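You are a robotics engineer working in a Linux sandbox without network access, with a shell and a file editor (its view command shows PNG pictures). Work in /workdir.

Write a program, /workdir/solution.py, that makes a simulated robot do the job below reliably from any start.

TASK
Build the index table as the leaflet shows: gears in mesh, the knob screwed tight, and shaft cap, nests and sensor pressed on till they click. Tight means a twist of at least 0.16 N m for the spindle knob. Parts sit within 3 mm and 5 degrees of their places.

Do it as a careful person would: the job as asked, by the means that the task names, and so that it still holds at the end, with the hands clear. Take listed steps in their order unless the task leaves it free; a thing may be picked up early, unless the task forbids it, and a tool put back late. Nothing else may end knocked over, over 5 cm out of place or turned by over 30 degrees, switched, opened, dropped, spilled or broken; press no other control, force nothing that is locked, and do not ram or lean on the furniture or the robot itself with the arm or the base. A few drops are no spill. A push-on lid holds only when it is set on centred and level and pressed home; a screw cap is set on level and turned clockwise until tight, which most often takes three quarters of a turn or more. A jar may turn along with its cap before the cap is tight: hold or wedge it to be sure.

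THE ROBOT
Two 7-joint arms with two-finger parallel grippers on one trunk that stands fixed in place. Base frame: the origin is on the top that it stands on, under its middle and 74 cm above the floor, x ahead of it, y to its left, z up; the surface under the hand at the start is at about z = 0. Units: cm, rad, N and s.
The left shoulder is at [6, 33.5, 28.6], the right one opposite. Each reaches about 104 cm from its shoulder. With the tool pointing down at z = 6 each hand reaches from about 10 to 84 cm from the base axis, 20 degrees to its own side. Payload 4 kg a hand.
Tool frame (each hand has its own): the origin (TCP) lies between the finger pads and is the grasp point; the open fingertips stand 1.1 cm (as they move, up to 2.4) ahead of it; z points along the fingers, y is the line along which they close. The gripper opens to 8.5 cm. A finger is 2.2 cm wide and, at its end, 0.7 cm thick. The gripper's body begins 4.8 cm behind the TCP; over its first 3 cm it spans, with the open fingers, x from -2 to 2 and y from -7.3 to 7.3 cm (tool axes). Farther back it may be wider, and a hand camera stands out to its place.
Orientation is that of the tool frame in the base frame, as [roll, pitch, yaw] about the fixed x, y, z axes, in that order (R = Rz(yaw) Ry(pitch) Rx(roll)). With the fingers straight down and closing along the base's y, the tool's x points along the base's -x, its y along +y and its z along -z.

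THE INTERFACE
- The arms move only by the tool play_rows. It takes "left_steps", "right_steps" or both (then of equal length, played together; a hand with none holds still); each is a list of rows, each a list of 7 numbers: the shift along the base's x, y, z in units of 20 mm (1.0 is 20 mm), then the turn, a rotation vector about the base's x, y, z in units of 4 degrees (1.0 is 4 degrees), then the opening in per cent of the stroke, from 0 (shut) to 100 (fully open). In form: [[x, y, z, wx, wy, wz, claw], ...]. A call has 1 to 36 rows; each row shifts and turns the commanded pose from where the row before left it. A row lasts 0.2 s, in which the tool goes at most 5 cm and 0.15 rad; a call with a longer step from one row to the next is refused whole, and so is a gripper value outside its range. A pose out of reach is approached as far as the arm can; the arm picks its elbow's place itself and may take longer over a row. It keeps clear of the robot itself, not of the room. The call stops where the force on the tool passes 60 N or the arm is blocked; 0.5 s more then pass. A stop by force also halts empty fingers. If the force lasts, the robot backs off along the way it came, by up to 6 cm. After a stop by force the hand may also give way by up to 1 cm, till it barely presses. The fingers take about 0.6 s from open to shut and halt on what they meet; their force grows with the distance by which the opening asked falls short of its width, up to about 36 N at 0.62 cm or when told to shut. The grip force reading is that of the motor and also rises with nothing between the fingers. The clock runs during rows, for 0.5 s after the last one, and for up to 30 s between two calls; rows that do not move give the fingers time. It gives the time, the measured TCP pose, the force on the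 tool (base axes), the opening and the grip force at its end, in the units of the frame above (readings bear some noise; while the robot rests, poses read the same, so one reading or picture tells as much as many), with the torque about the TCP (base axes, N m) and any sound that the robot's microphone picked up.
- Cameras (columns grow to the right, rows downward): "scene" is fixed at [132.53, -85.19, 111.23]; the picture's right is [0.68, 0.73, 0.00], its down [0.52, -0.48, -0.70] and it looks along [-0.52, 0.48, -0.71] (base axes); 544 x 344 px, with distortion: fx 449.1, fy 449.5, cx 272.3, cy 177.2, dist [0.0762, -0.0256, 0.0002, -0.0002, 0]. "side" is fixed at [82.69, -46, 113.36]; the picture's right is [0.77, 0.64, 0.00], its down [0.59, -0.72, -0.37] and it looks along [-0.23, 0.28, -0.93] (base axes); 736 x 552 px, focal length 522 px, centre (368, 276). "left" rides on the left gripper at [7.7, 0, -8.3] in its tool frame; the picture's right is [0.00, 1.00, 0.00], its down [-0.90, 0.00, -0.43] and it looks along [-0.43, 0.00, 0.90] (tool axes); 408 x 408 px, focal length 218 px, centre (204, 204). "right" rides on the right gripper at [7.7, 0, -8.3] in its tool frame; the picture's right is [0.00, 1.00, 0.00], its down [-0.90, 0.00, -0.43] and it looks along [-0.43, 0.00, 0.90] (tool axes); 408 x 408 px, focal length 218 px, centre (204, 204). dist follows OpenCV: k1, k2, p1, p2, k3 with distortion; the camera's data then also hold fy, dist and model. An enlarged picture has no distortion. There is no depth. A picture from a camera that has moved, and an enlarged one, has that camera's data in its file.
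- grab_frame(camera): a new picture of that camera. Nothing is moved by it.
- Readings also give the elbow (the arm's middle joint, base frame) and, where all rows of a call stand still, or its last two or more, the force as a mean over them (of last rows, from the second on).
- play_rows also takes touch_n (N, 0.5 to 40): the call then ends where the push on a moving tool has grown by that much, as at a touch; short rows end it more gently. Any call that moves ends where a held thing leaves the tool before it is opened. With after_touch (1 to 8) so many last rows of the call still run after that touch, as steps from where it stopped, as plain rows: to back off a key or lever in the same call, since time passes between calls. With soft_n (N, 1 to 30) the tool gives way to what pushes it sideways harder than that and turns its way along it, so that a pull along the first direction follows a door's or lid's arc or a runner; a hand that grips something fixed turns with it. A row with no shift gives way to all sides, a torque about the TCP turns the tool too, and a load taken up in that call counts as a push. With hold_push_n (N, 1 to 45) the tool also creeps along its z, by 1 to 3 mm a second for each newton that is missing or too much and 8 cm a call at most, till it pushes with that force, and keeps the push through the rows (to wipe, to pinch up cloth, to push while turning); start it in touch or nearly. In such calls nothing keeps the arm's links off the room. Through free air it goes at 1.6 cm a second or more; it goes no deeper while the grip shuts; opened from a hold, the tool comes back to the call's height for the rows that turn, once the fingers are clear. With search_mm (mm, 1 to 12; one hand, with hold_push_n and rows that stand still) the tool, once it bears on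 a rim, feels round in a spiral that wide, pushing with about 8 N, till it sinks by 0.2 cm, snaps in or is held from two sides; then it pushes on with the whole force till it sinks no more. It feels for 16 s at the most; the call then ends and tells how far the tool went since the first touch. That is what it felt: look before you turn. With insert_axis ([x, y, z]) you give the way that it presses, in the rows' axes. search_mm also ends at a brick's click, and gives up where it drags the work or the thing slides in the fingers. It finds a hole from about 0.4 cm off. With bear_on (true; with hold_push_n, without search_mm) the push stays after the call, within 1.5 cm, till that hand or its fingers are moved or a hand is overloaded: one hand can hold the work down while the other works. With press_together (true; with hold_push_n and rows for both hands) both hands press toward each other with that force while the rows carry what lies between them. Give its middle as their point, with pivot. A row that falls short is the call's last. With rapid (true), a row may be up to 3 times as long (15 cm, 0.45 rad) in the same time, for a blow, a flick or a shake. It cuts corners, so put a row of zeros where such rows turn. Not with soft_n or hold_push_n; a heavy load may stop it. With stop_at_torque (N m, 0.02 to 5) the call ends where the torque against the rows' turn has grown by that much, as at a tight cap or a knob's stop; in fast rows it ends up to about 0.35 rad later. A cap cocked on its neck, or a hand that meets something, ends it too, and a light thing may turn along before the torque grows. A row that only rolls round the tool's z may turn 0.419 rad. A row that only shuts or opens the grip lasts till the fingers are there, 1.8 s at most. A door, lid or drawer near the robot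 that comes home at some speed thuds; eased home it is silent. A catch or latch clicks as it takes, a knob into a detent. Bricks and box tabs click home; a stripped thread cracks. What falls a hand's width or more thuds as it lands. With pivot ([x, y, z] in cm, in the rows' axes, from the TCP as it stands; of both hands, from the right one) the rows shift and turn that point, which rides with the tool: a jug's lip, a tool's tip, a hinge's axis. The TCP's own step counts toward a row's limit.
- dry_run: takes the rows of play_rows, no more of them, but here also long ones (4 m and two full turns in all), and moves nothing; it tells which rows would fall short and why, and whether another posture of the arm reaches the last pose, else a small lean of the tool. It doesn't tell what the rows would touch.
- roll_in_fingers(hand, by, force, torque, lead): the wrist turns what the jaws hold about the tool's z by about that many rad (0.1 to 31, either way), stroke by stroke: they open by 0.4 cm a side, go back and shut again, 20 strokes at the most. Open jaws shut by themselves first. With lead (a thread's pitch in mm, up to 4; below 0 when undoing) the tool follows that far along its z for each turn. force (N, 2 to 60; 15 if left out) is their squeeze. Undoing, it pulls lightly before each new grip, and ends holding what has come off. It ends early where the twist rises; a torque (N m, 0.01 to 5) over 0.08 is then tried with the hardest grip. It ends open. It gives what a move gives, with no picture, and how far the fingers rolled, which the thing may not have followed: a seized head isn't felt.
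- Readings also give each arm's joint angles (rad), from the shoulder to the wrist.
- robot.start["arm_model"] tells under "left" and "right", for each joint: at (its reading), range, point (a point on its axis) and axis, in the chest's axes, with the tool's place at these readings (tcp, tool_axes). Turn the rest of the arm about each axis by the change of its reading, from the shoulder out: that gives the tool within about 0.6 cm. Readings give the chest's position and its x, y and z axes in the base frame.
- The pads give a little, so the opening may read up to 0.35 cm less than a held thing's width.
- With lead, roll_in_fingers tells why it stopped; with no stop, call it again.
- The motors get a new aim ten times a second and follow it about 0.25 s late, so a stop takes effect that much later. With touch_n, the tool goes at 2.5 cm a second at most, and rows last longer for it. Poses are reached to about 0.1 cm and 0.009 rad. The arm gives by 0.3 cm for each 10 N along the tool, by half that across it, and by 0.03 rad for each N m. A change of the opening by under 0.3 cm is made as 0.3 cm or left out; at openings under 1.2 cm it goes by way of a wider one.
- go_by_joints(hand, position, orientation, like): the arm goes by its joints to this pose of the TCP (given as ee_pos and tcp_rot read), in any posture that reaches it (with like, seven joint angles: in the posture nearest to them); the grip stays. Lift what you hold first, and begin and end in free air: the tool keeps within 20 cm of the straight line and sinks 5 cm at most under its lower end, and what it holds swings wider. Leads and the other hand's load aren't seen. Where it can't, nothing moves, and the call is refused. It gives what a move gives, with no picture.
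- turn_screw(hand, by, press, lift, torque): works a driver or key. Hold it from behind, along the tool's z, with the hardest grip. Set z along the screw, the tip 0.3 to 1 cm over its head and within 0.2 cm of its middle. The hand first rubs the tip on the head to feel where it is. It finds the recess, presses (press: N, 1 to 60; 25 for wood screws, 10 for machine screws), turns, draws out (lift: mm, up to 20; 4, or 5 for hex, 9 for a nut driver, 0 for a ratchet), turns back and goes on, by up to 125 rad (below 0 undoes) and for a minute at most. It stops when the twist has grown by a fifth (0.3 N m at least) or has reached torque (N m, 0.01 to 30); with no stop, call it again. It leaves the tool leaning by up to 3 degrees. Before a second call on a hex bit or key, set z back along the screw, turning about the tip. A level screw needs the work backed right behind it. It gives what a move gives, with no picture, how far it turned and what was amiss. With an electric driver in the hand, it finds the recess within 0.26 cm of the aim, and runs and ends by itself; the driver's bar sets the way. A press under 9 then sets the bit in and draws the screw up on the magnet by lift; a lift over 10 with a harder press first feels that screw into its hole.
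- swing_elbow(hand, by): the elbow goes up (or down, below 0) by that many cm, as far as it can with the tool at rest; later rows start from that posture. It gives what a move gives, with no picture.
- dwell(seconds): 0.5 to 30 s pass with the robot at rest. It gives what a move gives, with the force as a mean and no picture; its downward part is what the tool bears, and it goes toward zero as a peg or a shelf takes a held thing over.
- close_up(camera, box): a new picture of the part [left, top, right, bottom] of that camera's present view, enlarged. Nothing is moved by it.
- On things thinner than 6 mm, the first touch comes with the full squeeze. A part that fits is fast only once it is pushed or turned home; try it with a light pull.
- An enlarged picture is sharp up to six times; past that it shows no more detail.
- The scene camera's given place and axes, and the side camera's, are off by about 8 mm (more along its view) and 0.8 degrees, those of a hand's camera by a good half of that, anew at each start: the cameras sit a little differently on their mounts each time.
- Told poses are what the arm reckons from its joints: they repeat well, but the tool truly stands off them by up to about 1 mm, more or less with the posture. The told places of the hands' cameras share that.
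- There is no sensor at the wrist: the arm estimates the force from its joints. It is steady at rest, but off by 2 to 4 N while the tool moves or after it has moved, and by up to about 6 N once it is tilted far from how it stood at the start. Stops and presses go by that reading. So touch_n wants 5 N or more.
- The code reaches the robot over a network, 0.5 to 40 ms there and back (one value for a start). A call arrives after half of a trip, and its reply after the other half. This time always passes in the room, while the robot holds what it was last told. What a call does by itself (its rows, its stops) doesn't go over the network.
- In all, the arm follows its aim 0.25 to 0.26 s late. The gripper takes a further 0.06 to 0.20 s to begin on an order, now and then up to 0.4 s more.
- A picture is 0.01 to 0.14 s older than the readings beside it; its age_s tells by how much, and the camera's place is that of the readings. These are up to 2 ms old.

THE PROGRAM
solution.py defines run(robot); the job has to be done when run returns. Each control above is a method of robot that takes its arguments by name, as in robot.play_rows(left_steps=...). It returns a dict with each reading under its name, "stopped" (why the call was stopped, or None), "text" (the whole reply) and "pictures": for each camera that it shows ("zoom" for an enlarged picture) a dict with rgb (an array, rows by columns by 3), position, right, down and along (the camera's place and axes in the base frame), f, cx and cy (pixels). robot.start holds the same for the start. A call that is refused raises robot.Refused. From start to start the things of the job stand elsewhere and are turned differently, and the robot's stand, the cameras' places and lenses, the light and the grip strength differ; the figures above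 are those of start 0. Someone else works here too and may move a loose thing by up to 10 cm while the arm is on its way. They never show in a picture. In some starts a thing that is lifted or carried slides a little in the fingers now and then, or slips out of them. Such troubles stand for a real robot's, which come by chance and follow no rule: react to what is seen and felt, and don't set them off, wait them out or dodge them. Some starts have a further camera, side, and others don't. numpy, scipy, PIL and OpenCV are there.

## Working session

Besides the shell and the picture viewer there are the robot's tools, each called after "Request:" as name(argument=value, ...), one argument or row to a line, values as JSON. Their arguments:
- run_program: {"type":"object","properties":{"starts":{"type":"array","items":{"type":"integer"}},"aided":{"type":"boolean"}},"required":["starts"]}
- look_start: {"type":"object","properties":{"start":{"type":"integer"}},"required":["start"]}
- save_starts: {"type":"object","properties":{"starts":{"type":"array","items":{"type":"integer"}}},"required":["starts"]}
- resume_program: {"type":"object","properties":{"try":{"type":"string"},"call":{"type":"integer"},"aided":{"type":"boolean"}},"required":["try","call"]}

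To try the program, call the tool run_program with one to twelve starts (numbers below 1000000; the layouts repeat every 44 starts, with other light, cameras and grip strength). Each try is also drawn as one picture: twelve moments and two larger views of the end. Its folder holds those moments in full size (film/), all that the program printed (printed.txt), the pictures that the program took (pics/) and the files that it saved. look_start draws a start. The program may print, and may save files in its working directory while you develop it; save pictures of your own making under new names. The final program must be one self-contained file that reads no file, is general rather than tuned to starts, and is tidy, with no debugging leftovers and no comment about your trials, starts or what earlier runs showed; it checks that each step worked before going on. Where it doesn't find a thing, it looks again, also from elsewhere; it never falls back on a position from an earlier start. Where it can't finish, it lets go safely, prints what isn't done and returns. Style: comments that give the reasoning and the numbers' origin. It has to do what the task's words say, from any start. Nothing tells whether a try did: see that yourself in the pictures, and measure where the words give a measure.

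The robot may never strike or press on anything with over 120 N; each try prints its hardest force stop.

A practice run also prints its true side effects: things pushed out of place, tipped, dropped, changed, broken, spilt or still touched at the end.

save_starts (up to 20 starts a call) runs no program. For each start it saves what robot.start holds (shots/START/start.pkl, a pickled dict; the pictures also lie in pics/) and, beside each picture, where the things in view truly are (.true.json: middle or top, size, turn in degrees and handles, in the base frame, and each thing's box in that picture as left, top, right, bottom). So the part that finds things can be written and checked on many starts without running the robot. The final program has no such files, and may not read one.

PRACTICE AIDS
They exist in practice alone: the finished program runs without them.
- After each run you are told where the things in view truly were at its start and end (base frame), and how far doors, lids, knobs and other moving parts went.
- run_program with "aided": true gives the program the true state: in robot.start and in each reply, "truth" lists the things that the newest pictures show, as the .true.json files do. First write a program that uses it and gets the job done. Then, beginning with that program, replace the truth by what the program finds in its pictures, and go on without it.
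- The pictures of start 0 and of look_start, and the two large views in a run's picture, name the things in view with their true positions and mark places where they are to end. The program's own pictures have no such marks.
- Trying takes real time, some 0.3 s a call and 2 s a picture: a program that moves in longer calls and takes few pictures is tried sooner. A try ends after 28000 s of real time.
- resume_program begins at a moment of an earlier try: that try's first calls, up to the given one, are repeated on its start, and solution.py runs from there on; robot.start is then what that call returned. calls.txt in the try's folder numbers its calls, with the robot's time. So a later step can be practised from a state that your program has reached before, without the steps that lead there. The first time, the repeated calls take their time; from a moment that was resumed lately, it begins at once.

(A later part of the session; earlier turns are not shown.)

Request:
run_program(
  starts=[153,159,161,162,163,164,165,166,167,168,169,170],
  aided=true,
)

```text
start 153: the program ran to its end; ended at 1941 s after 675 calls; force stops 0; side effects: none; picture: runs/024_start153/film.png
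truly, at the start (base frame, cm): bearing middle [35.2, -11.3, 0.5], turned 89.0 degrees; large gear middle [17.5, -16.6, 2.6], turned -3.0 degrees; small gear middle [22.7, 24.3, 0.7], turned -74.0 degrees; index disc middle [54.4, 38.1, 1.2], turned -139.0 degrees; collar middle [27.1, 6.7, 0.5], turned 108.0 degrees; shaft cap middle [20.7, 9.9, 0.7], turned -154.0 degrees; spindle knob middle [31.9, 2.9, 1.0], turned -112.0 degrees; position sensor middle [14.9, -0.1, 2.3], turned 142.0 degrees; workpiece nest middle [69.5, 45.7, 0.9], turned -83.0 degrees; workpiece nest middle [21.4, 33.2, 0.9], turned 102.0 degrees; workpiece nest middle [73.4, 52.9, 0.9], turned -133.0 degrees; workpiece nest middle [42.7, 61.7, 0.9], turned 37.0 degrees; leaflet middle [58.3, 2.6, 13.3], turned -134.0 degrees
truly, at the end (base frame, cm): bearing middle [36.0, 23.3, 3.5], turned -172.0 degrees; large gear middle [36.1, 23.3, 6.6], turned 49.0 degrees; small gear middle [30.9, 18.2, 4.5], turned -71.0 degrees; index disc middle [36.1, 23.3, 8.2], turned -131.0 degrees; collar middle [36.1, 23.3, 9.8], turned -177.0 degrees; shaft cap middle [30.9, 18.2, 6.0], turned -154.0 degrees; spindle knob middle [33.3, 11.8, 4.0], turned 28.0 degrees; position sensor middle [14.9, -0.1, 2.3], turned 142.0 degrees; workpiece nest middle [69.5, 45.7, 0.9], turned -83.0 degrees; workpiece nest middle [21.4, 33.2, 0.9], turned 102.0 degrees; workpiece nest middle [73.4, 52.9, 0.9], turned -133.0 degrees; workpiece nest middle [42.7, 61.7, 0.9], turned 37.0 degrees
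Not done: fitting the spindle knob, fitting the nest, fitting the nest, fitting the nest, fitting the nest, fitting the position sensor.
real 3296 cpu 1269 rss 218

start 159: the program ran to its end; ended at 344 s after 132 calls; force stops 0; side effects: none; picture: runs/024_start159/film.png
truly, at the start (base frame, cm): bearing middle [76.8, -11.3, 0.5], turned 8.0 degrees; large gear middle [94.6, -7.8, 2.6], turned -163.0 degrees; small gear middle [75.3, 6.0, 0.7], turned -58.0 degrees; index disc middle [34.6, 2.4, 1.2], turned 151.0 degrees; collar middle [53.3, 6.9, 0.5], turned 71.0 degrees; shaft cap middle [69.9, 6.5, 0.7], turned 92.0 degrees; spindle knob middle [62.6, -18.1, 1.0], turned -93.0 degrees; position sensor middle [74.3, -20.3, 2.3], turned 70.0 degrees; workpiece nest middle [48.2, -22.7, 0.9], turned 94.0 degrees; workpiece nest middle [35.9, -28.7, 0.9], turned 146.0 degrees; workpiece nest middle [39.2, -14.4, 0.9], turned -48.0 degrees; workpiece nest middle [25.3, -22.2, 0.9], turned 152.0 degrees; leaflet middle [51.2, 26.8, 13.3], turned 2.0 degrees
truly, at the end (base frame, cm): bearing middle [81.9, -8.0, 1.8], turned -180.0 degrees; large gear middle [94.6, -7.8, 2.6], turned -163.0 degrees; small gear middle [75.3, 6.0, 0.7], turned -58.0 degrees; index disc middle [34.6, 2.4, 1.2], turned 151.0 degrees; collar middle [53.3, 6.9, 0.5], turned 71.0 degrees; shaft cap middle [69.9, 6.5, 0.7], turned 92.0 degrees; spindle knob middle [62.6, -18.1, 1.0], turned -93.0 degrees; position sensor middle [74.3, -20.3, 2.3], turned 70.0 degrees; workpiece nest middle [48.2, -22.7, 0.9], turned 94.0 degrees; workpiece nest middle [35.9, -28.7, 0.9], turned 146.0 degrees; workpiece nest middle [39.2, -14.4, 0.9], turned -48.0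 degrees; workpiece nest middle [25.3, -22.2, 0.9], turned 152.0 degrees; leaflet middle [51.2, 26.8, 13.3], turned 2.0 degrees
Not done: fitting the bearing, fitting the large gear, fitting the small gear, fitting the shaft cap, fitting the index disc, fitting the collar, fitting the spindle knob, fitting the nest, fitting the nest, fitting the nest, fitting the nest, fitting the position sensor.
real 624 cpu 183 rss 284

start 161: the program ran to its end; ended at 1104 s after 463 calls; force stops 0; side effects: none; picture: runs/024_start161/film.png
truly, at the start (base frame, cm): bearing middle [36.8, 0.6, 0.5], turned 115.0 degrees; large gear middle [21.5, -3.4, 2.6], turned 152.0 degrees; small gear middle [14.9, -19.9, 0.7], turned 66.0 degrees; index disc middle [58.0, 38.7, 1.2], turned -52.0 degrees; collar middle [28.1, 5.2, 0.5], turned 153.0 degrees; shaft cap middle [5.0, 14.4, 0.7], turned -126.0 degrees; spindle knob middle [17.3, 20.2, 1.0], turned -48.0 degrees; position sensor middle [7.1, 24.2, 2.3], turned 29.0 degrees; workpiece nest middle [55.2, 60.2, 0.9], turned -105.0 degrees; workpiece nest middle [49.4, 17.8, 0.9], turned -67.0 degrees; workpiece nest middle [73.9, 45.3, 0.9], turned 140.0 degrees; workpiece nest middle [29.5, 41.5, 0.9], turned -1.0 degrees; leaflet middle [54.5, -3.9, 13.3], turned -131.0 degrees
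truly, at the end (base frame, cm): large gear middle [36.1, 23.3, 6.6], turned -135.0 degrees; small gear middle [30.9, 18.1, 4.5], turned -113.0 degrees; index disc middle [36.1, 23.3, 8.2], turned -45.0 degrees; collar middle [36.1, 23.3, 9.8], turned -105.0 degrees; shaft cap middle [30.9, 18.2, 6.0], turned -169.0 degrees; spindle knob middle [36.1, 23.3, 11.5], turned -6.0 degrees; position sensor middle [37.1, 32.9, 5.9], turned -98.0 degrees; workpiece nest middle [39.8, 19.5, 8.7], turned -150.0 degrees; workpiece nest middle [32.3, 19.5, 8.7], turned 29.0 degrees; workpiece nest middle [39.9, 27.0, 8.7], turned 105.0 degrees; workpiece nest middle [32.4, 27.0, 8.7], turned -47.0 degrees
The index table is built.
real 1388 cpu 136 rss 218

start 162: the program ran to its end; ended at 1362 s after 598 calls; force stops 0; side effects: none; picture: runs/024_start162/film.png
truly, at the start (base frame, cm): bearing middle [42.1, -38.5, 0.5], turned 63.0 degrees; large gear middle [64.9, -37.0, 2.6], turned 144.0 degrees; small gear middle [53.5, -28.6, 0.7], turned 61.0 degrees; index disc middle [27.1, -1.6, 1.2], turned 31.0 degrees; collar middle [29.3, -38.6, 0.5], turned -37.0 degrees; shaft cap middle [47.7, -11.5, 0.7], turned -119.0 degrees; spindle knob middle [50.2, -18.5, 1.0], turned -180.0 degrees; position sensor middle [49.4, -37.8, 2.3], turned 32.0 degrees; workpiece nest middle [-1.3, -13.1, 0.9], turned 130.0 degrees; workpiece nest middle [14.4, 11.7, 0.9], turned -74.0 degrees; workpiece nest middle [14.5, -21.2, 0.9], turned 49.0 degrees; workpiece nest middle [17.7, -30.7, 0.9], turned -174.0 degrees; leaflet middle [58.1, -2.0, 13.3], turned -44.0 degrees
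truly, at the end (base frame, cm): bearing middle [33.2, -20.5, 3.5], turned 123.0 degrees; large gear middle [33.2, -20.5, 6.6], turned 134.0 degrees; small gear middle [38.4, -25.7, 4.5], turned -40.0 degrees; index disc middle [33.2, -20.5, 8.2], turned -44.0 degrees; collar middle [33.3, -20.5, 9.8], turned 92.0 degrees; shaft cap middle [38.4, -25.7, 6.0], turned -178.0 degrees; spindle knob middle [33.2, -20.5, 11.5], turned 88.0 degrees; position sensor middle [23.7, -19.4, 5.9], turned 140.0 degrees; workpiece nest middle [29.4, -16.8, 8.7], turned 161.0 degrees; workpiece nest middle [29.5, -24.3, 8.7], turned -133.0 degrees; workpiece nest middle [36.9, -16.7, 8.7], turned -69.0 degrees; workpiece nest middle [37.0, -24.2, 8.7], turned 119.0 degrees; leaflet middle [58.1, -2.0, 13.3], turned -44.0 degrees
The index table is built.
real 1890 cpu 248 rss 279

start 163: the program ran to its end; ended at 1724 s after 552 calls; force stops 0; side effects: none; picture: runs/024_start163/film.png
truly, at the start (base frame, cm): bearing middle [14.8, 21.3, 0.5], turned -126.0 degrees; large gear middle [38.0, -14.3, 2.6], turned -62.0 degrees; small gear middle [7.4, 15.3, 0.7], turned 0.0 degrees; index disc middle [37.0, 42.6, 1.2], turned -95.0 degrees; collar middle [24.7, 1.2, 0.5], turned -32.0 degrees; shaft cap middle [22.8, -9.8, 0.7], turned 141.0 degrees; spindle knob middle [15.4, 5.9, 1.0], turned 21.0 degrees; position sensor middle [21.6, -18.2, 2.3], turned 96.0 degrees; workpiece nest middle [10.6, 58.5, 0.9], turned -98.0 degrees; workpiece nest middle [45.1, 58.4, 0.9], turned 99.0 degrees; workpiece nest middle [18.7, 36.7, 0.9], turned 44.0 degrees; workpiece nest middle [20.0, 59.9, 0.9], turned 98.0 degrees; leaflet middle [60.1, 25.3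, 13.3], turned -96.0 degrees
truly, at the end (base frame, cm): bearing middle [29.0, 22.0, 3.5], turned -38.0 degrees; large gear middle [29.0, 22.0, 6.6], turned -1.0 degrees; small gear middle [29.0, 14.7, 4.5], turned 65.0 degrees; index disc middle [29.0, 22.0, 8.2], turned -91.0 degrees; collar middle [29.0, 22.0, 9.8], turned 5.0 degrees; shaft cap middle [29.0, 14.7, 6.0], turned 155.0 degrees; spindle knob middle [24.8, 16.2, 4.8], turned 1.0 degrees; position sensor middle [21.6, -18.2, 2.3], turned 96.0 degrees; workpiece nest middle [10.6, 58.5, 0.9], turned -98.0 degrees; workpiece nest middle [45.1, 58.4, 0.9], turned 99.0 degrees; workpiece nest middle [18.7, 36.7, 0.9], turned 44.0 degrees; workpiece nest middle [20.0, 59.9, 0.9], turned 98.0 degrees
Not done: fitting the spindle knob, fitting the nest, fitting the nest, fitting the nest, fitting the nest, fitting the position sensor.
real 2947 cpu 1097 rss 218

start 164: the program ran to its end; ended at 1205 s after 521 calls; force stops 0; side effects: none; picture: runs/024_start164/film.png
truly, at the start (base frame, cm): bearing middle [25.1, 0.5, 0.5], turned 47.0 degrees; large gear middle [37.0, -16.7, 2.6], turned -33.0 degrees; small gear middle [14.5, 9.9, 0.7], turned -166.0 degrees; index disc middle [35.3, 44.9, 1.2], turned -177.0 degrees; collar middle [41.1, -5.2, 0.5], turned 179.0 degrees; shaft cap middle [37.8, 6.9, 0.7], turned 52.0 degrees; spindle knob middle [15.5, 19.6, 1.0], turned -88.0 degrees; position sensor middle [18.6, -15.9, 2.3], turned 154.0 degrees; workpiece nest middle [16.4, 30.0, 0.9], turned 161.0 degrees; workpiece nest middle [19.0, 37.4, 0.9], turned -40.0 degrees; workpiece nest middle [25.9, 67.0, 0.9], turned 76.0 degrees; workpiece nest middle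 [38.5, 66.9, 0.9], turned 62.0 degrees; leaflet middle [56.3, 11.9, 13.3], turned -90.0 degrees
truly, at the end (base frame, cm): bearing middle [29.0, 22.0, 3.5], turned 79.0 degrees; large gear middle [29.0, 21.9, 6.6], turned -92.0 degrees; small gear middle [29.0, 14.7, 4.5], turned -85.0 degrees; index disc middle [29.0, 21.9, 8.2], turned -91.0 degrees; collar middle [29.0, 22.0, 9.8], turned -153.0 degrees; shaft cap middle [29.0, 14.7, 6.0], turned 14.0 degrees; spindle knob middle [29.0, 22.0, 11.5], turned -40.0 degrees; position sensor middle [23.0, 29.5, 5.9], turned -95.0 degrees; workpiece nest middle [23.7, 22.0, 8.7], turned -176.0 degrees; workpiece nest middle [29.1, 27.2, 8.7], turned 62.0 degrees; workpiece nest middle [29.0, 16.6, 8.7], turned -37.0 degrees; workpiece nest middle [34.3, 21.9, 8.7], turned -7.0 degrees
The index table is built.
real 1511 cpu 134 rss 218

start 165: the program ran to its end; ended at 1410 s after 665 calls; force stops 0; side effects: none; picture: runs/024_start165/film.png
truly, at the start (base frame, cm): bearing middle [3.5, -70.1, 0.5], turned -55.0 degrees; large gear middle [9.1, -57.4, 2.6], turned 88.0 degrees; small gear middle [22.4, -66.5, 0.7], turned 53.0 degrees; index disc middle [27.0, -1.2, 1.2], turned 90.0 degrees; collar middle [28.9, -38.8, 0.5], turned -47.0 degrees; shaft cap middle [25.4, -47.6, 0.7], turned -147.0 degrees; spindle knob middle [33.9, -65.0, 1.0], turned -6.0 degrees; position sensor middle [40.2, -49.4, 2.3], turned -121.0 degrees; workpiece nest middle [7.4, -19.7, 0.9], turned 85.0 degrees; workpiece nest middle [6.1, 10.6, 0.9], turned -165.0 degrees; workpiece nest middle [34.3, 12.5, 0.9], turned -86.0 degrees; workpiece nest middle [1.6, -11.0, 0.9], turned 96.0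 degrees; leaflet middle [50.0, -25.0, 13.3], turned -92.0 degrees
truly, at the end (base frame, cm): bearing middle [23.9, -23.0, 3.5], turned 0.0 degrees; large gear middle [24.0, -23.1, 6.6], turned 92.0 degrees; small gear middle [24.0, -30.4, 4.5], turned 87.0 degrees; index disc middle [24.0, -23.1, 8.2], turned 92.0 degrees; collar middle [24.0, -23.0, 9.8], turned 9.0 degrees; shaft cap middle [24.0, -30.3, 6.0], turned -138.0 degrees; spindle knob middle [24.0, -23.0, 11.5], turned 99.0 degrees; position sensor middle [18.0, -15.5, 5.9], turned 54.0 degrees; workpiece nest middle [24.1, -28.4, 8.7], turned 6.0 degrees; workpiece nest middle [29.3, -22.9, 8.7], turned 144.0 degrees; workpiece nest middle [18.7, -23.2, 8.7], turned -94.0 degrees; workpiece nest middle [23.8, -17.8, 8.7], turned -140.0 degrees
The index table is built.
real 1709 cpu 137 rss 218

start 166: the program ran to its end; ended at 1342 s after 619 calls; force stops 0; side effects: none; picture: runs/024_start166/film.png
truly, at the start (base frame, cm): bearing middle [36.8, 2.2, 0.5], turned 50.0 degrees; large gear middle [35.6, -16.2, 2.6], turned 111.0 degrees; small gear middle [19.9, -17.9, 0.7], turned 129.0 degrees; index disc middle [26.7, 39.8, 1.2], turned -90.0 degrees; collar middle [38.8, 14.8, 0.5], turned 127.0 degrees; shaft cap middle [16.3, -26.4, 0.7], turned -127.0 degrees; spindle knob middle [38.7, 31.8, 1.0], turned 166.0 degrees; position sensor middle [30.2, -26.5, 2.3], turned 16.0 degrees; workpiece nest middle [9.4, 19.2, 0.9], turned 4.0 degrees; workpiece nest middle [22.2, 58.3, 0.9], turned -104.0 degrees; workpiece nest middle [7.3, 54.2, 0.9], turned 149.0 degrees; workpiece nest middle [30.3, 51.7, 0.9], turned 133.0 degrees; leaflet middle [54.8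, 20.2, 13.3], turned -96.0 degrees
truly, at the end (base frame, cm): bearing middle [24.1, 17.0, 3.5], turned -11.0 degrees; large gear middle [24.0, 17.0, 6.6], turned 179.0 degrees; small gear middle [24.0, 9.6, 4.5], turned 115.0 degrees; index disc middle [24.0, 17.0, 8.2], turned -91.0 degrees; collar middle [24.0, 17.0, 9.8], turned 77.0 degrees; shaft cap middle [24.0, 9.7, 6.0], turned -88.0 degrees; spindle knob middle [24.0, 17.0, 11.5], turned 132.0 degrees; position sensor middle [18.0, 24.5, 5.9], turned -165.0 degrees; workpiece nest middle [23.9, 11.7, 8.7], turned -154.0 degrees; workpiece nest middle [18.7, 17.1, 8.7], turned 126.0 degrees; workpiece nest middle [29.3, 16.9, 8.7], turned 14.0 degrees; workpiece nest middle [24.1, 22.3, 8.7], turned 61.0 degrees
The index table is built.
real 1602 cpu 128 rss 218

start 167: the program ran to its end; ended at 526 s after 279 calls; force stops 0; side effects: none; picture: runs/024_start167/film.png
truly, at the start (base frame, cm): bearing middle [13.8, 8.9, 0.5], turned -3.0 degrees; large gear middle [23.4, -24.7, 2.6], turned -114.0 degrees; small gear middle [43.0, 9.5, 0.7], turned -15.0 degrees; index disc middle [32.0, 45.8, 1.2], turned 6.0 degrees; collar middle [42.5, 28.1, 0.5], turned 160.0 degrees; shaft cap middle [23.5, -5.9, 0.7], turned -6.0 degrees; spindle knob middle [15.2, 20.1, 1.0], turned -165.0 degrees; position sensor middle [40.2, -24.9, 2.3], turned 163.0 degrees; workpiece nest middle [19.9, 48.2, 0.9], turned -83.0 degrees; workpiece nest middle [44.5, 67.6, 0.9], turned -9.0 degrees; workpiece nest middle [25.0, 67.6, 0.9], turned 114.0 degrees; workpiece nest middle [22.1, 59.5, 0.9], turned -124.0 degrees; leaflet middle [58.2, 31.3, 13.3], turned -87.0 degrees
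truly, at the end (base frame, cm): bearing middle [29.0, 22.0, 3.5], turned -46.0 degrees; large gear middle [29.0, 22.0, 6.6], turned -90.0 degrees; small gear middle [29.0, 14.6, 4.5], turned -37.0 degrees; index disc middle [32.0, 45.8, 1.2], turned 6.0 degrees; collar middle [42.5, 28.1, 0.5], turned 160.0 degrees; shaft cap middle [42.3, -24.5, 0.7], turned -115.0 degrees; spindle knob middle [14.5, 20.2, 1.0], turned -161.0 degrees; position sensor middle [40.2, -24.9, 2.3], turned 163.0 degrees; workpiece nest middle [44.5, 67.6, 0.9], turned -9.0 degrees; workpiece nest middle [25.0, 67.6, 0.9], turned 114.0 degrees; workpiece nest middle [22.1, 59.5, 0.9], turned -124.0 degrees
Not done: fitting the shaft cap, fitting the index disc, fitting the collar, fitting the spindle knob, fitting the nest, fitting the nest, fitting the nest, fitting the nest, fitting the position sensor.
real 723 cpu 92 rss 218

start 168: the program ran to its end; ended at 1111 s after 464 calls; force stops 0; side effects: none; picture: runs/024_start168/film.png
truly, at the start (base frame, cm): bearing middle [54.2, -51.4, 0.5], turned -77.0 degrees; large gear middle [68.6, -32.4, 2.6], turned 144.0 degrees; small gear middle [21.3, -27.8, 0.7], turned 129.0 degrees; index disc middle [21.2, 4.2, 1.2], turned -38.0 degrees; collar middle [25.2, -35.1, 0.5], turned 16.0 degrees; shaft cap middle [48.2, -47.8, 0.7], turned -122.0 degrees; spindle knob middle [45.1, -37.5, 1.0], turned -4.0 degrees; position sensor middle [69.8, -54.8, 2.3], turned 178.0 degrees; workpiece nest middle [42.8, -5.4, 0.9], turned 145.0 degrees; workpiece nest middle [13.2, -26.7, 0.9], turned 52.0 degrees; workpiece nest middle [7.4, 17.6, 0.9], turned -31.0 degrees; workpiece nest middle [-4.1, -18.4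, 0.9], turned -47.0 degrees; leaflet middle [57.5, -0.3, 13.3], turned -45.0 degrees
truly, at the end (base frame, cm): bearing middle [33.2, -20.5, 3.5], turned -127.0 degrees; large gear middle [33.2, -20.5, 6.6], turned 136.0 degrees; small gear middle [38.5, -25.7, 4.5], turned 56.0 degrees; index disc middle [33.2, -20.5, 8.2], turned -44.0 degrees; collar middle [33.3, -20.5, 9.8], turned 33.0 degrees; shaft cap middle [38.4, -25.7, 6.0], turned -85.0 degrees; spindle knob middle [33.2, -20.5, 11.5], turned 37.0 degrees; position sensor middle [23.7, -19.4, 5.9], turned 62.0 degrees; workpiece nest middle [29.4, -16.8, 8.7], turned 124.0 degrees; workpiece nest middle [36.9, -16.7, 8.7], turned -87.0 degrees; workpiece nest middle [37.0, -24.2, 8.7], turned -31.0 degrees; workpiece nest middle [29.5, -24.3, 8.7], turned -101.0 degrees; leaflet middle [57.5, -0.3, 13.3], turned -45.0 degrees
The index table is built.
real 1452 cpu 185 rss 312

start 169: the program ran to its end; ended at 2898 s after 772 calls; force stops 0; side effects: none; picture: runs/024_start169/film.png
truly, at the start (base frame, cm): bearing middle [11.6, 24.2, 0.5], turned 81.0 degrees; large gear middle [17.1, -2.8, 2.6], turned -61.0 degrees; small gear middle [19.4, 30.2, 0.7], turned -166.0 degrees; index disc middle [67.7, 37.9, 1.2], turned 26.0 degrees; collar middle [-5.6, 14.5, 0.5], turned -76.0 degrees; shaft cap middle [4.2, -15.3, 0.7], turned -103.0 degrees; spindle knob middle [22.4, 7.6, 1.0], turned -21.0 degrees; position sensor middle [25.3, -10.7, 2.3], turned 29.0 degrees; workpiece nest middle [49.3, 46.3, 0.9], turned 68.0 degrees; workpiece nest middle [32.8, 40.2, 0.9], turned -135.0 degrees; workpiece nest middle [43.9, 35.1, 0.9], turned 75.0 degrees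; workpiece nest middle [57.9, 48.9, 0.9], turned 1.0 degrees; leaflet middle [55.3, 0.8, 13.3], turned -131.0 degrees
truly, at the end (base frame, cm): bearing middle [36.1, 23.3, 3.5], turned -155.0 degrees; large gear middle [36.1, 23.3, 6.6], turned -46.0 degrees; small gear middle [30.9, 18.2, 4.5], turned -5.0 degrees; index disc middle [36.2, 23.3, 8.2], turned 134.0 degrees; collar middle [36.1, 23.4, 9.8], turned 81.0 degrees; shaft cap middle [30.9, 18.2, 6.0], turned 17.0 degrees; spindle knob middle [26.8, -5.1, 1.0], turned -12.0 degrees; position sensor middle [25.3, -10.7, 2.3], turned 29.0 degrees; workpiece nest middle [49.3, 46.3, 0.9], turned 68.0 degrees; workpiece nest middle [32.8, 40.2, 0.9], turned -135.0 degrees; workpiece nest middle [43.9, 35.1, 0.9], turned 75.0 degrees; workpiece nest middle [57.9, 48.9, 0.9], turned 1.0 degrees
Not done: fitting the spindle knob, fitting the nest, fitting the nest, fitting the nest, fitting the nest, fitting the position sensor.
real 4644 cpu 1967 rss 218

start 170: the program ran to its end; ended at 1652 s after 704 calls; force stops 0; side effects: none; picture: runs/024_start170/film.png
truly, at the start (base frame, cm): bearing middle [8.4, -66.7, 0.5], turned -137.0 degrees; large gear middle [32.4, -66.4, 2.6], turned -164.0 degrees; small gear middle [18.9, -70.1, 0.7], turned 18.0 degrees; index disc middle [40.4, 7.5, 1.2], turned 4.0 degrees; collar middle [37.5, -38.3, 0.5], turned -118.0 degrees; shaft cap middle [12.0, -38.9, 0.7], turned 41.0 degrees; spindle knob middle [22.8, -53.3, 1.0], turned 67.0 degrees; position sensor middle [38.2, -43.9, 2.3], turned 12.0 degrees; workpiece nest middle [39.5, -7.5, 0.9], turned -44.0 degrees; workpiece nest middle [4.4, -17.7, 0.9], turned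 -123.0 degrees; workpiece nest middle [28.4, 21.9, 0.9], turned -99.0 degrees; workpiece nest middle [40.0, -17.9, 0.9], turned 35.0 degrees; leaflet middle [56.8, -28.0, 13.3], turned -91.0 degrees
truly, at the end (base frame, cm): bearing middle [24.0, -23.0, 3.5], turned 7.0 degrees; large gear middle [24.0, -23.0, 6.6], turned -1.0 degrees; small gear middle [24.0, -30.4, 4.5], turned 117.0 degrees; index disc middle [24.0, -23.0, 8.2], turned 0.0 degrees; collar middle [24.0, -23.0, 9.8], turned 4.0 degrees; shaft cap middle [24.0, -30.3, 6.0], turned 174.0 degrees; spindle knob middle [24.0, -23.0, 11.5], turned 174.0 degrees; position sensor middle [18.0, -15.5, 5.9], turned 103.0 degrees; workpiece nest middle [29.3, -22.9, 8.7], turned -5.0 degrees; workpiece nest middle [24.0, -17.7, 8.7], turned -24.0 degrees; workpiece nest middle [18.7, -23.0, 8.7], turned -131.0 degrees; workpiece nest middle [24.0, -28.3, 8.7], turned 135.0 degrees
The index table is built.
real 2209 cpu 361 rss 218
```

```bash
cd /workdir; for s in 153 159 163 167 169; do echo "=== $s"; grep  "DROP\|TRUTH\|TROUBLE\|Traceback\|search_top.*array" runs/024_start$s/dev.txt | cut -c1-160 | tail -22; done; for s in 161 162 164 165 166 168 170; do echo "=== $s"; grep  "DROP #\|TROUBLE\|Traceback" runs/024_start$s/dev.txt | grep -v dropped| cut -c1-120 ; done
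```

```text
=== 153
   search_top #396 [21.3  33.21  1.8 ] [(array([21.36, 32.69,  1.8 ]), 3.1)]
  TROUBLE the spindle knob isn't where it was
   search_top #410 [21.3  33.21  1.8 ] [(array([21.36, 32.12,  1.8 ]), 0.0)]
  TROUBLE the spindle knob isn't where it was
   search_top #423 [21.3  33.21  1.8 ] [(array([22.24, 32.31,  1.8 ]), 0.0)]
  TROUBLE the spindle knob isn't where it was
   search_top #444 [21.3  33.21  1.8 ] [(array([21.6 , 33.02,  1.8 ]), 0.0)]
  TROUBLE the spindle knob isn't where it was
   search_top #455 [21.3  33.21  1.8 ] [(array([21.73, 32.98,  1.8 ]), 0.0)]
  TROUBLE the spindle knob isn't where it was
   search_top #515 [21.3  33.21  1.8 ] [(array([21.23, 32.91,  1.8 ]), 0.0)]
  TROUBLE the spindle knob isn't where it was
   search_top #563 [21.3  33.21  1.8 ] [(array([20.92, 31.74,  1.8 ]), 0.0)]
  TROUBLE the spindle knob isn't where it was
   search_top #589 [21.3  33.21  1.8 ] [(array([21.19, 32.57,  1.8 ]), 0.0)]
  TROUBLE the spindle knob isn't where it was
   search_top #602 [21.3  33.21  1.8 ] [(array([21.03, 32.43,  1.8 ]), 0.0)]
  TROUBLE the spindle knob isn't where it was
   search_top #620 [21.3  33.21  1.8 ] [(array([22.55, 32.43,  1.8 ]), 0.0)]
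  TROUBLE the spindle knob isn't where it was
   search_top #669 [21.3  33.21  1.8 ] [(array([21.57, 33.41,  1.8 ]), 3.1)]
  TROUBLE the spindle knob isn't where it was
=== 159
DROPS [np.int64(0), np.int64(4), np.int64(9)]
DROP #75 bearing off 8.0 at [ 1.41 -7.9 ]
   TRUTH [ 1.32 -7.87  3.5 ] tilt 0
  TROUBLE dropped
   search_top #96 [54.55 -5.93  3.  ] [(array([ 54.52, -13.74,   3.  ]), 0.0)]
  TROUBLE the fingers didn't get the bearing
   search_top #111 [54.55 -5.93  3.  ] [(array([53.43, -8.67,  3.  ]), 0.0)]
  TROUBLE the left hand was stopped on its way up
  TROUBLE no arm can take the bearing
  TROUBLE no arm can take the bearing
  TROUBLE no arm can take the bearing
  TROUBLE no arm can take the bearing
  TROUBLE no arm can take the bearing
  TROUBLE no arm can take the bearing
  TROUBLE no arm can take the bearing
  TROUBLE no arm can take the bearing
  TROUBLE no arm can take the bearing
  TROUBLE no arm can take the bearing
  TROUBLE no arm can take the bearing
  TROUBLE no arm can take the bearing
=== 163
DROP #141 index disc off 2.5 at [-2.37  0.9 ]
   TRUTH [-13.41   3.58   3.1 ] tilt 16
  TROUBLE dropped
  TROUBLE the index disc isn't where it was
DROP #207 collar off 0.0 at [-0.06 -0.13]
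   TRUTH [-0.01 -0.12  9.8 ] tilt 0
  TROUBLE dropped
DROP #226 spindle knob off 8.0 at [ 6.02 -5.24]
   TRUTH [ 5.79 -4.32  4.8 ] tilt 43
  TROUBLE dropped
   search_top #263 [18.81 36.72  1.8 ] [(array([19.75, 35.95,  1.8 ]), 0.0)]
  TROUBLE the spindle knob isn't where it was
   search_top #277 [18.81 36.72  1.8 ] [(array([19.04, 36.06,  1.8 ]), 3.1)]
  TROUBLE the spindle knob isn't where it was
   search_top #293 [18.81 36.72  1.8 ] [(array([19.44, 35.64,  1.8 ]), 0.0)]
  TROUBLE the spindle knob isn't where it was
   search_top #345 [18.81 36.72  1.8 ] [(array([19.6 , 36.25,  1.8 ]), 0.0)]
  TROUBLE the spindle knob isn't where it was
   search_top #358 [18.81 36.72  1.8 ] [(array([18.94, 36.1 ,  1.8 ]), 3.1)]
  TROUBLE the spindle knob isn't where it was
  TROUBLE the spindle knob can't be found
  TROUBLE the spindle knob can't be found
=== 167
DROPS [np.int64(3), np.int64(4), np.int64(6)]
  TROUBLE the right arm was stopped on its way: stopped (right hand): the held thing left the tool; the commanded pose is now the measured one
DROP #155 shaft cap off 5.0 at [46.54 12.65]
   TRUTH [46.52 13.06  0.7 ] tilt 180
  TROUBLE dropped
  TROUBLE the shaft cap can't be found
  TROUBLE the shaft cap isn't where it was
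  TROUBLE the shaft cap can't be found
=== 169
DROPS [np.int64(4), np.int64(6), np.int64(7)]
DROP #172 index disc off 0.0 at [-29.83  -6.64]
   TRUTH [-29.91  -7.2    2.9 ] tilt 14
  TROUBLE dropped
DROP #263 spindle knob off 2.5 at [30.42 15.38]
   TRUTH [26.71 13.43  1.  ] tilt 180
  TROUBLE dropped
  TROUBLE the spindle knob isn't where it was
  TROUBLE the spindle knob isn't where it was
  TROUBLE the spindle knob isn't where it was
  TROUBLE the spindle knob isn't where it was
  TROUBLE the spindle knob isn't where it was
  TROUBLE the spindle knob can't be found
  TROUBLE the spindle knob isn't where it was
  TROUBLE the spindle knob isn't where it was
  TROUBLE the spindle knob isn't where it was
  TROUBLE the spindle knob isn't where it was
  TROUBLE the spindle knob isn't where it was
  TROUBLE the spindle knob can't be found
=== 161
DROP #89 small gear off 11.0 at [17.55  4.16]
  TROUBLE the small gear has to be taken another way
DROP #165 shaft cap off 5.0 at [11.22 -2.94]
  TROUBLE the hand was stopped at the nest
  TROUBLE the nest isn't where it was
DROP #324 nest off 2.5 at [-7.67  0.54]
  TROUBLE the position sensor has to be taken another way
=== 162
  TROUBLE the right arm was stopped on its way: stopped (right hand): the held thing left the tool; the commanded pose i
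  TROUBLE the fingers didn't get the small gear
  TROUBLE the right arm was stopped on its way: stopped (right hand): the held thing left the tool; the commanded pose i
  TROUBLE the small gear has to be taken another way
  TROUBLE the small gear has to be taken another way
DROP #212 small gear off 11.0 at [14.97 -7.8 ]
DROP #260 shaft cap off 0.0 at [7.26 0.02]
  TROUBLE the spindle knob has to be taken another way
  TROUBLE no arm can take the spindle knob
  TROUBLE no arm can take the spindle knob
  TROUBLE the right arm was stopped on its way: stopped (right hand): the held thing left the tool; the commanded pose i
DROP #526 position sensor off 2.5 at [-9.59 -4.54]
=== 164
DROP #71 large gear off 8.0 at [7.82 1.61]
DROP #169 index disc off 5.0 at [-4.83  1.33]
  TROUBLE the index disc isn't where it was
  TROUBLE the index disc isn't where it was
DROP #344 nest off 8.0 at [-1.55 -6.85]
  TROUBLE the nest isn't where it was
  TROUBLE the nest isn't where it was
=== 165
  TROUBLE the left hand was stopped on its way up
DROP #163 large gear off 5.0 at [-37.78  14.23]
  TROUBLE the left hand was stopped on its way up
  TROUBLE the large gear isn't where it was
DROP #409 nest off 2.5 at [-33.27 -16.73]
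  TROUBLE the nest didn't get down to the bench
DROP #501 nest off 8.0 at [-34.55 -16.12]
  TROUBLE the nest has to be taken another way
  TROUBLE the fingers didn't get the nest
  TROUBLE the right hand was stopped on its way up
=== 166
  TROUBLE the right hand was stopped on its way up
  TROUBLE the fingers didn't get the shaft cap
DROP #136 shaft cap off 2.5 at [42.24  6.83]
DROP #199 index disc off 2.5 at [37.1   9.91]
  TROUBLE the left arm was stopped on its way: stopped (left hand): the held thing left the tool; the commanded pose is 
  TROUBLE the right hand was stopped on its way up
DROP #295 collar off 8.0 at [ -1.65 -15.57]
  TROUBLE the left arm was stopped on its way: stopped (left hand): the held thing left the tool; the commanded pose is 
  TROUBLE the left arm was stopped on its way: stopped (left hand): the held thing left the tool; the commanded pose is 
=== 168
DROP #58 bearing off 0.0 at [30.25 -7.68]
DROP #180 index disc off 8.0 at [-47.33   2.56]
DROP #418 position sensor off 8.0 at [-15.42  -4.59]
=== 170
  TROUBLE the right arm was stopped on its way: stopped (right hand): the held thing left the tool; the commanded pose i
DROP #133 large gear off 0.0 at [-33.43  10.33]
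  TROUBLE the large gear isn't where it was
DROP #323 index disc off 8.0 at [-18.98  10.7 ]
DROP #449 nest off 0.0 at [-17.16  15.28]
  TROUBLE the nest isn't where it was
  TROUBLE the nest isn't where it was
  TROUBLE the nest isn't where it was
  TROUBLE the nest can't be set on as it is held
```

```bash
cd /workdir; grep -v "search_top.*\[\]$" runs/024_start169/dev.txt | grep -A45 "DROP #263" | cut -c1-170; echo; grep -v "search_top.*\[\]$" runs/024_start167/dev.txt | grep -A32 "DROP #155" | cut -c1-170; echo;  grep -v "search_top.*\[\]$" runs/024_start159/dev.txt | grep -A26 "DROP #75" | cut -c1-220; echo; grep -v "search_top.*\[\]$" runs/024_start153/dev.txt | grep -B3 -A12 "DROP.*knob" | cut -c1-170
```

```text
DROP #263 spindle knob off 2.5 at [30.42 15.38]
   TRUTH [26.71 13.43  1.  ] tilt 180
  TROUBLE dropped
STEP spindle knob t 543.3
   match_table #269 -0.6 fit 0.86
   match_seated #270 [-0.02  0.03 -0.26] fit 0.00
   match_seated #272 [ 0.07  0.08 -0.12] fit 0.00
   match_seated #274 [-0.06  0.03 -0.34] fit 0.00
   match_seated #276 [ 0.02 -0.    1.28] fit 0.00
  blob #278 grey [26.94 -5.08] w 3.7 -> None
  blob #283 grey [26.73 -5.07] w 3.2 -> None
  blob #293 grey [26.69 -4.8 ] w 3.4 -> None
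  blob #301 grey [26.87 -5.23] w 2.3 -> None
  blob #301 grey [  2.3  -29.92] w 1.1 -> None
  blob #307 grey [74.83 -0.  ] w 6.7 -> None
  blob #308 grey [66.23 -9.57] w 3.3 -> None
  blob #309 grey [26.62 -4.73] w 3.0 -> ('spindle knob', array([26.9 , -5.07]), -45, 174)
  blob #310 grey [69.01 -7.29] w 2.0 -> None
  TROUBLE the spindle knob isn't where it was
STEP spindle knob t 791.0
  blob #321 grey [26.71 -4.98] w 3.2 -> None
  blob #325 grey [26.81 -5.06] w 3.1 -> None
  blob #335 grey [26.92 -5.07] w 3.1 -> None
  blob #345 grey [ 37.72 -14.68] w 1.9 -> None
  blob #346 grey [26.42 -5.89] w 1.8 -> ('spindle knob', array([26.76, -5.03]), -155, 180)
  TROUBLE the spindle knob isn't where it was
STEP spindle knob t 966.9
  blob #354 grey [26.49 -5.39] w 3.2 -> None
  blob #357 grey [26.62 -5.23] w 3.3 -> None
  blob #363 grey [26.81 -5.4 ] w 2.8 -> None
  blob #368 grey [26.08 -4.33] w 1.8 -> None
  blob #378 grey [26.97 -5.18] w 3.0 -> None
  blob #379 grey [ 1.76 30.48] w 2.2 -> None
  blob #379 grey [ 4.54 28.89] w 1.3 -> None
  blob #385 grey [26.92 -5.11] w 3.5 -> None
  blob #386 grey [ 3.41 29.17] w 1.8 -> None
  blob #387 grey [ 5.17 28.38] w 1.5 -> None
  blob #397 grey [26.96 -5.22] w 2.9 -> None
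  blob #403 grey [26.77 -4.85] w 3.0 -> ('spindle knob', array([26.75, -5.06]), 0, 180)
  TROUBLE the spindle knob isn't where it was
STEP spindle knob t 1282.0
  blob #410 grey [26.71 -5.52] w 3.1 -> None
  blob #413 grey [26.75 -5.09] w 3.4 -> None
  blob #414 grey [ 5.75 28.6 ] w 2.2 -> None
  blob #415 grey [ 1.49 30.51] w 1.9 -> None
  blob #419 grey [26.85 -5.52] w 2.8 -> None

DROP #155 shaft cap off 5.0 at [46.54 12.65]
   TRUTH [46.52 13.06  0.7 ] tilt 180
  TROUBLE dropped
STEP shaft cap t 318.8
   match_table #161 -0.4 fit 0.89
   match_seated #162 [ 0.13  0.13 -0.21] fit 0.00
   match_seated #164 [ 0.13 -0.01 -0.16] fit 0.00
   match_seated #166 [-0.15 -0.12  1.11] fit 0.00
   match_seated #168 [0. 0. 0.] fit 0.00
  blob #172 grey [50.77  9.92] w 2.4 -> None
  blob #173 grey [53.18  9.97] w 2.2 -> None
  blob #183 grey [47.24 49.89] w 3.3 -> None
  blob #184 grey [ 5.14 28.73] w 2.0 -> None
  blob #185 grey [ 2.05 30.34] w 1.9 -> None
  blob #186 grey [ 7.52 28.62] w 1.6 -> None
  blob #189 grey [51.04 10.06] w 3.0 -> None
  blob #197 grey [57.18  9.89] w 1.4 -> None
  blob #201 grey [50.76 10.22] w 3.3 -> None
  blob #204 grey [48.03 49.12] w 4.8 -> None
  blob #205 grey [51.49 10.3 ] w 3.1 -> None
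  blob #206 grey [48.03 44.11] w 1.7 -> None
  blob #207 grey [55.59 10.29] w 1.6 -> None
  blob #210 grey [ 7.12 28.7 ] w 2.8 -> None
  blob #211 grey [55.44 10.3 ] w 1.5 -> None
  blob #216 grey [47.5  45.91] w 3.2 -> None
  TROUBLE the shaft cap can't be found
STEP shaft cap t 400.2
   match_table #220 -0.4 fit 0.89
   match_seated #221 [-0.08 -0.02 -0.23] fit 0.00
   match_seated #223 [ 0.13  0.07 -0.35] fit 0.00
   match_seated #225 [-0.12  0.13  1.35] fit 0.00
   match_seated #227 [0. 0. 0.] fit 0.00
  blob #231 blue [ 58.85 -44.4 ] w 2.3 -> ('shaft cap', array([ 58.38, -45.04]), 91, 128)

DROP #75 bearing off 8.0 at [ 1.41 -7.9 ]
   TRUTH [ 1.32 -7.87  3.5 ] tilt 0
  TROUBLE dropped
STEP bearing t 136.7
   match_seated #80 [-0.07 -0.11  2.19] fit 0.07
   match_seated #82 [ 0.02 -0.09  1.66] fit 0.09
   match_seated #84 [-0.01 -0.12  1.87] fit 0.12
   match_seated #86 [-0.08  0.13  1.29] fit 0.09
   match_seated #88 [-0.08  0.12  1.05] fit 0.08
   search_top #96 [54.55 -5.93  3.  ] [(array([ 54.52, -13.74,   3.  ]), 0.0)]
  TROUBLE the fingers didn't get the bearing
STEP bearing t 218.1
   search_top #111 [54.55 -5.93  3.  ] [(array([53.43, -8.67,  3.  ]), 0.0)]
   #120 t=270.1 play_rows {} stops so far: 1 | stopped in row 6 (left hand): the arm was blocked (hand on something outside); the commanded pose is now the measured one
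  TROUBLE the left hand was stopped on its way up
   #121 t=271.1 dwell {'seconds': 0.5} stops so far: 1
   #122 t=272.2 play_rows {} stops so far: 1
   #123 t=273.3 play_rows {} stops so far: 1
STEP bearing t 273.3
   #129 t=314.0 go_by_joints {'hand': 'left'} stops so far: 1
  blob #131 grey [82.86 -7.65] w 2.7 -> ('bearing', array([81.06, -8.26]), 93, 88)
  TROUBLE no arm can take the bearing
STEP bearing t 314.0
  TROUBLE no arm can take the bearing
STEP bearing t 314.0
  TROUBLE no arm can take the bearing
STEP bearing t 314.0

   match_table #178 4.4 fit 0.91
   match_seated #179 [ 0.02 -0.06 -0.05] fit 0.82
STEP spindle knob t 326.4
DROP #190 spindle knob off 8.0 at [6.7  4.32]
   TRUTH [10.09  6.29  4.  ] tilt 180
  TROUBLE dropped
STEP spindle knob t 346.6
   match_table #195 4.4 fit 0.89
   match_seated #196 [-0.15 -0.08  1.97] fit 0.00
   match_seated #198 [-0.07  0.08 -0.14] fit 0.00
   match_seated #200 [-0.01 -0.1  -0.24] fit 0.00
   match_seated #202 [-0.06 -0.11 -0.08] fit 0.00
   match_seated #204 [0.03 0.08 1.43] fit 0.00
  blob #206 grey [ 5.92 28.57] w 2.2 -> None
   search_top #222 [21.3  33.21  1.8 ] [(array([22.62, 33.32,  1.8 ]), 0.0)]
  TROUBLE the spindle knob isn't where it was
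```

```bash
cd /workdir; ls; wc -l src/*; cat dev/build.sh; ls runs | tail -15
```

```text
dev
pics
runs
shots
solution.py
src
start0
   396 src/10_head.py
   399 src/20_vision.py
   116 src/30_body.py
   358 src/40_arm.py
   187 src/50_look.py
   514 src/60_job.py
  1970 total
#!/bin/bash
# usage: build.sh [extra files appended]
cd /workdir; cat src/[0-9]*.py "$@" > solution.py; cat src/[0-9]*.py > dev/core.py
023_start162
023_start163
023_start164
024_start153
024_start159
024_start161
024_start162
024_start163
024_start164
024_start165
024_start166
024_start167
024_start168
024_start169
024_start170
```

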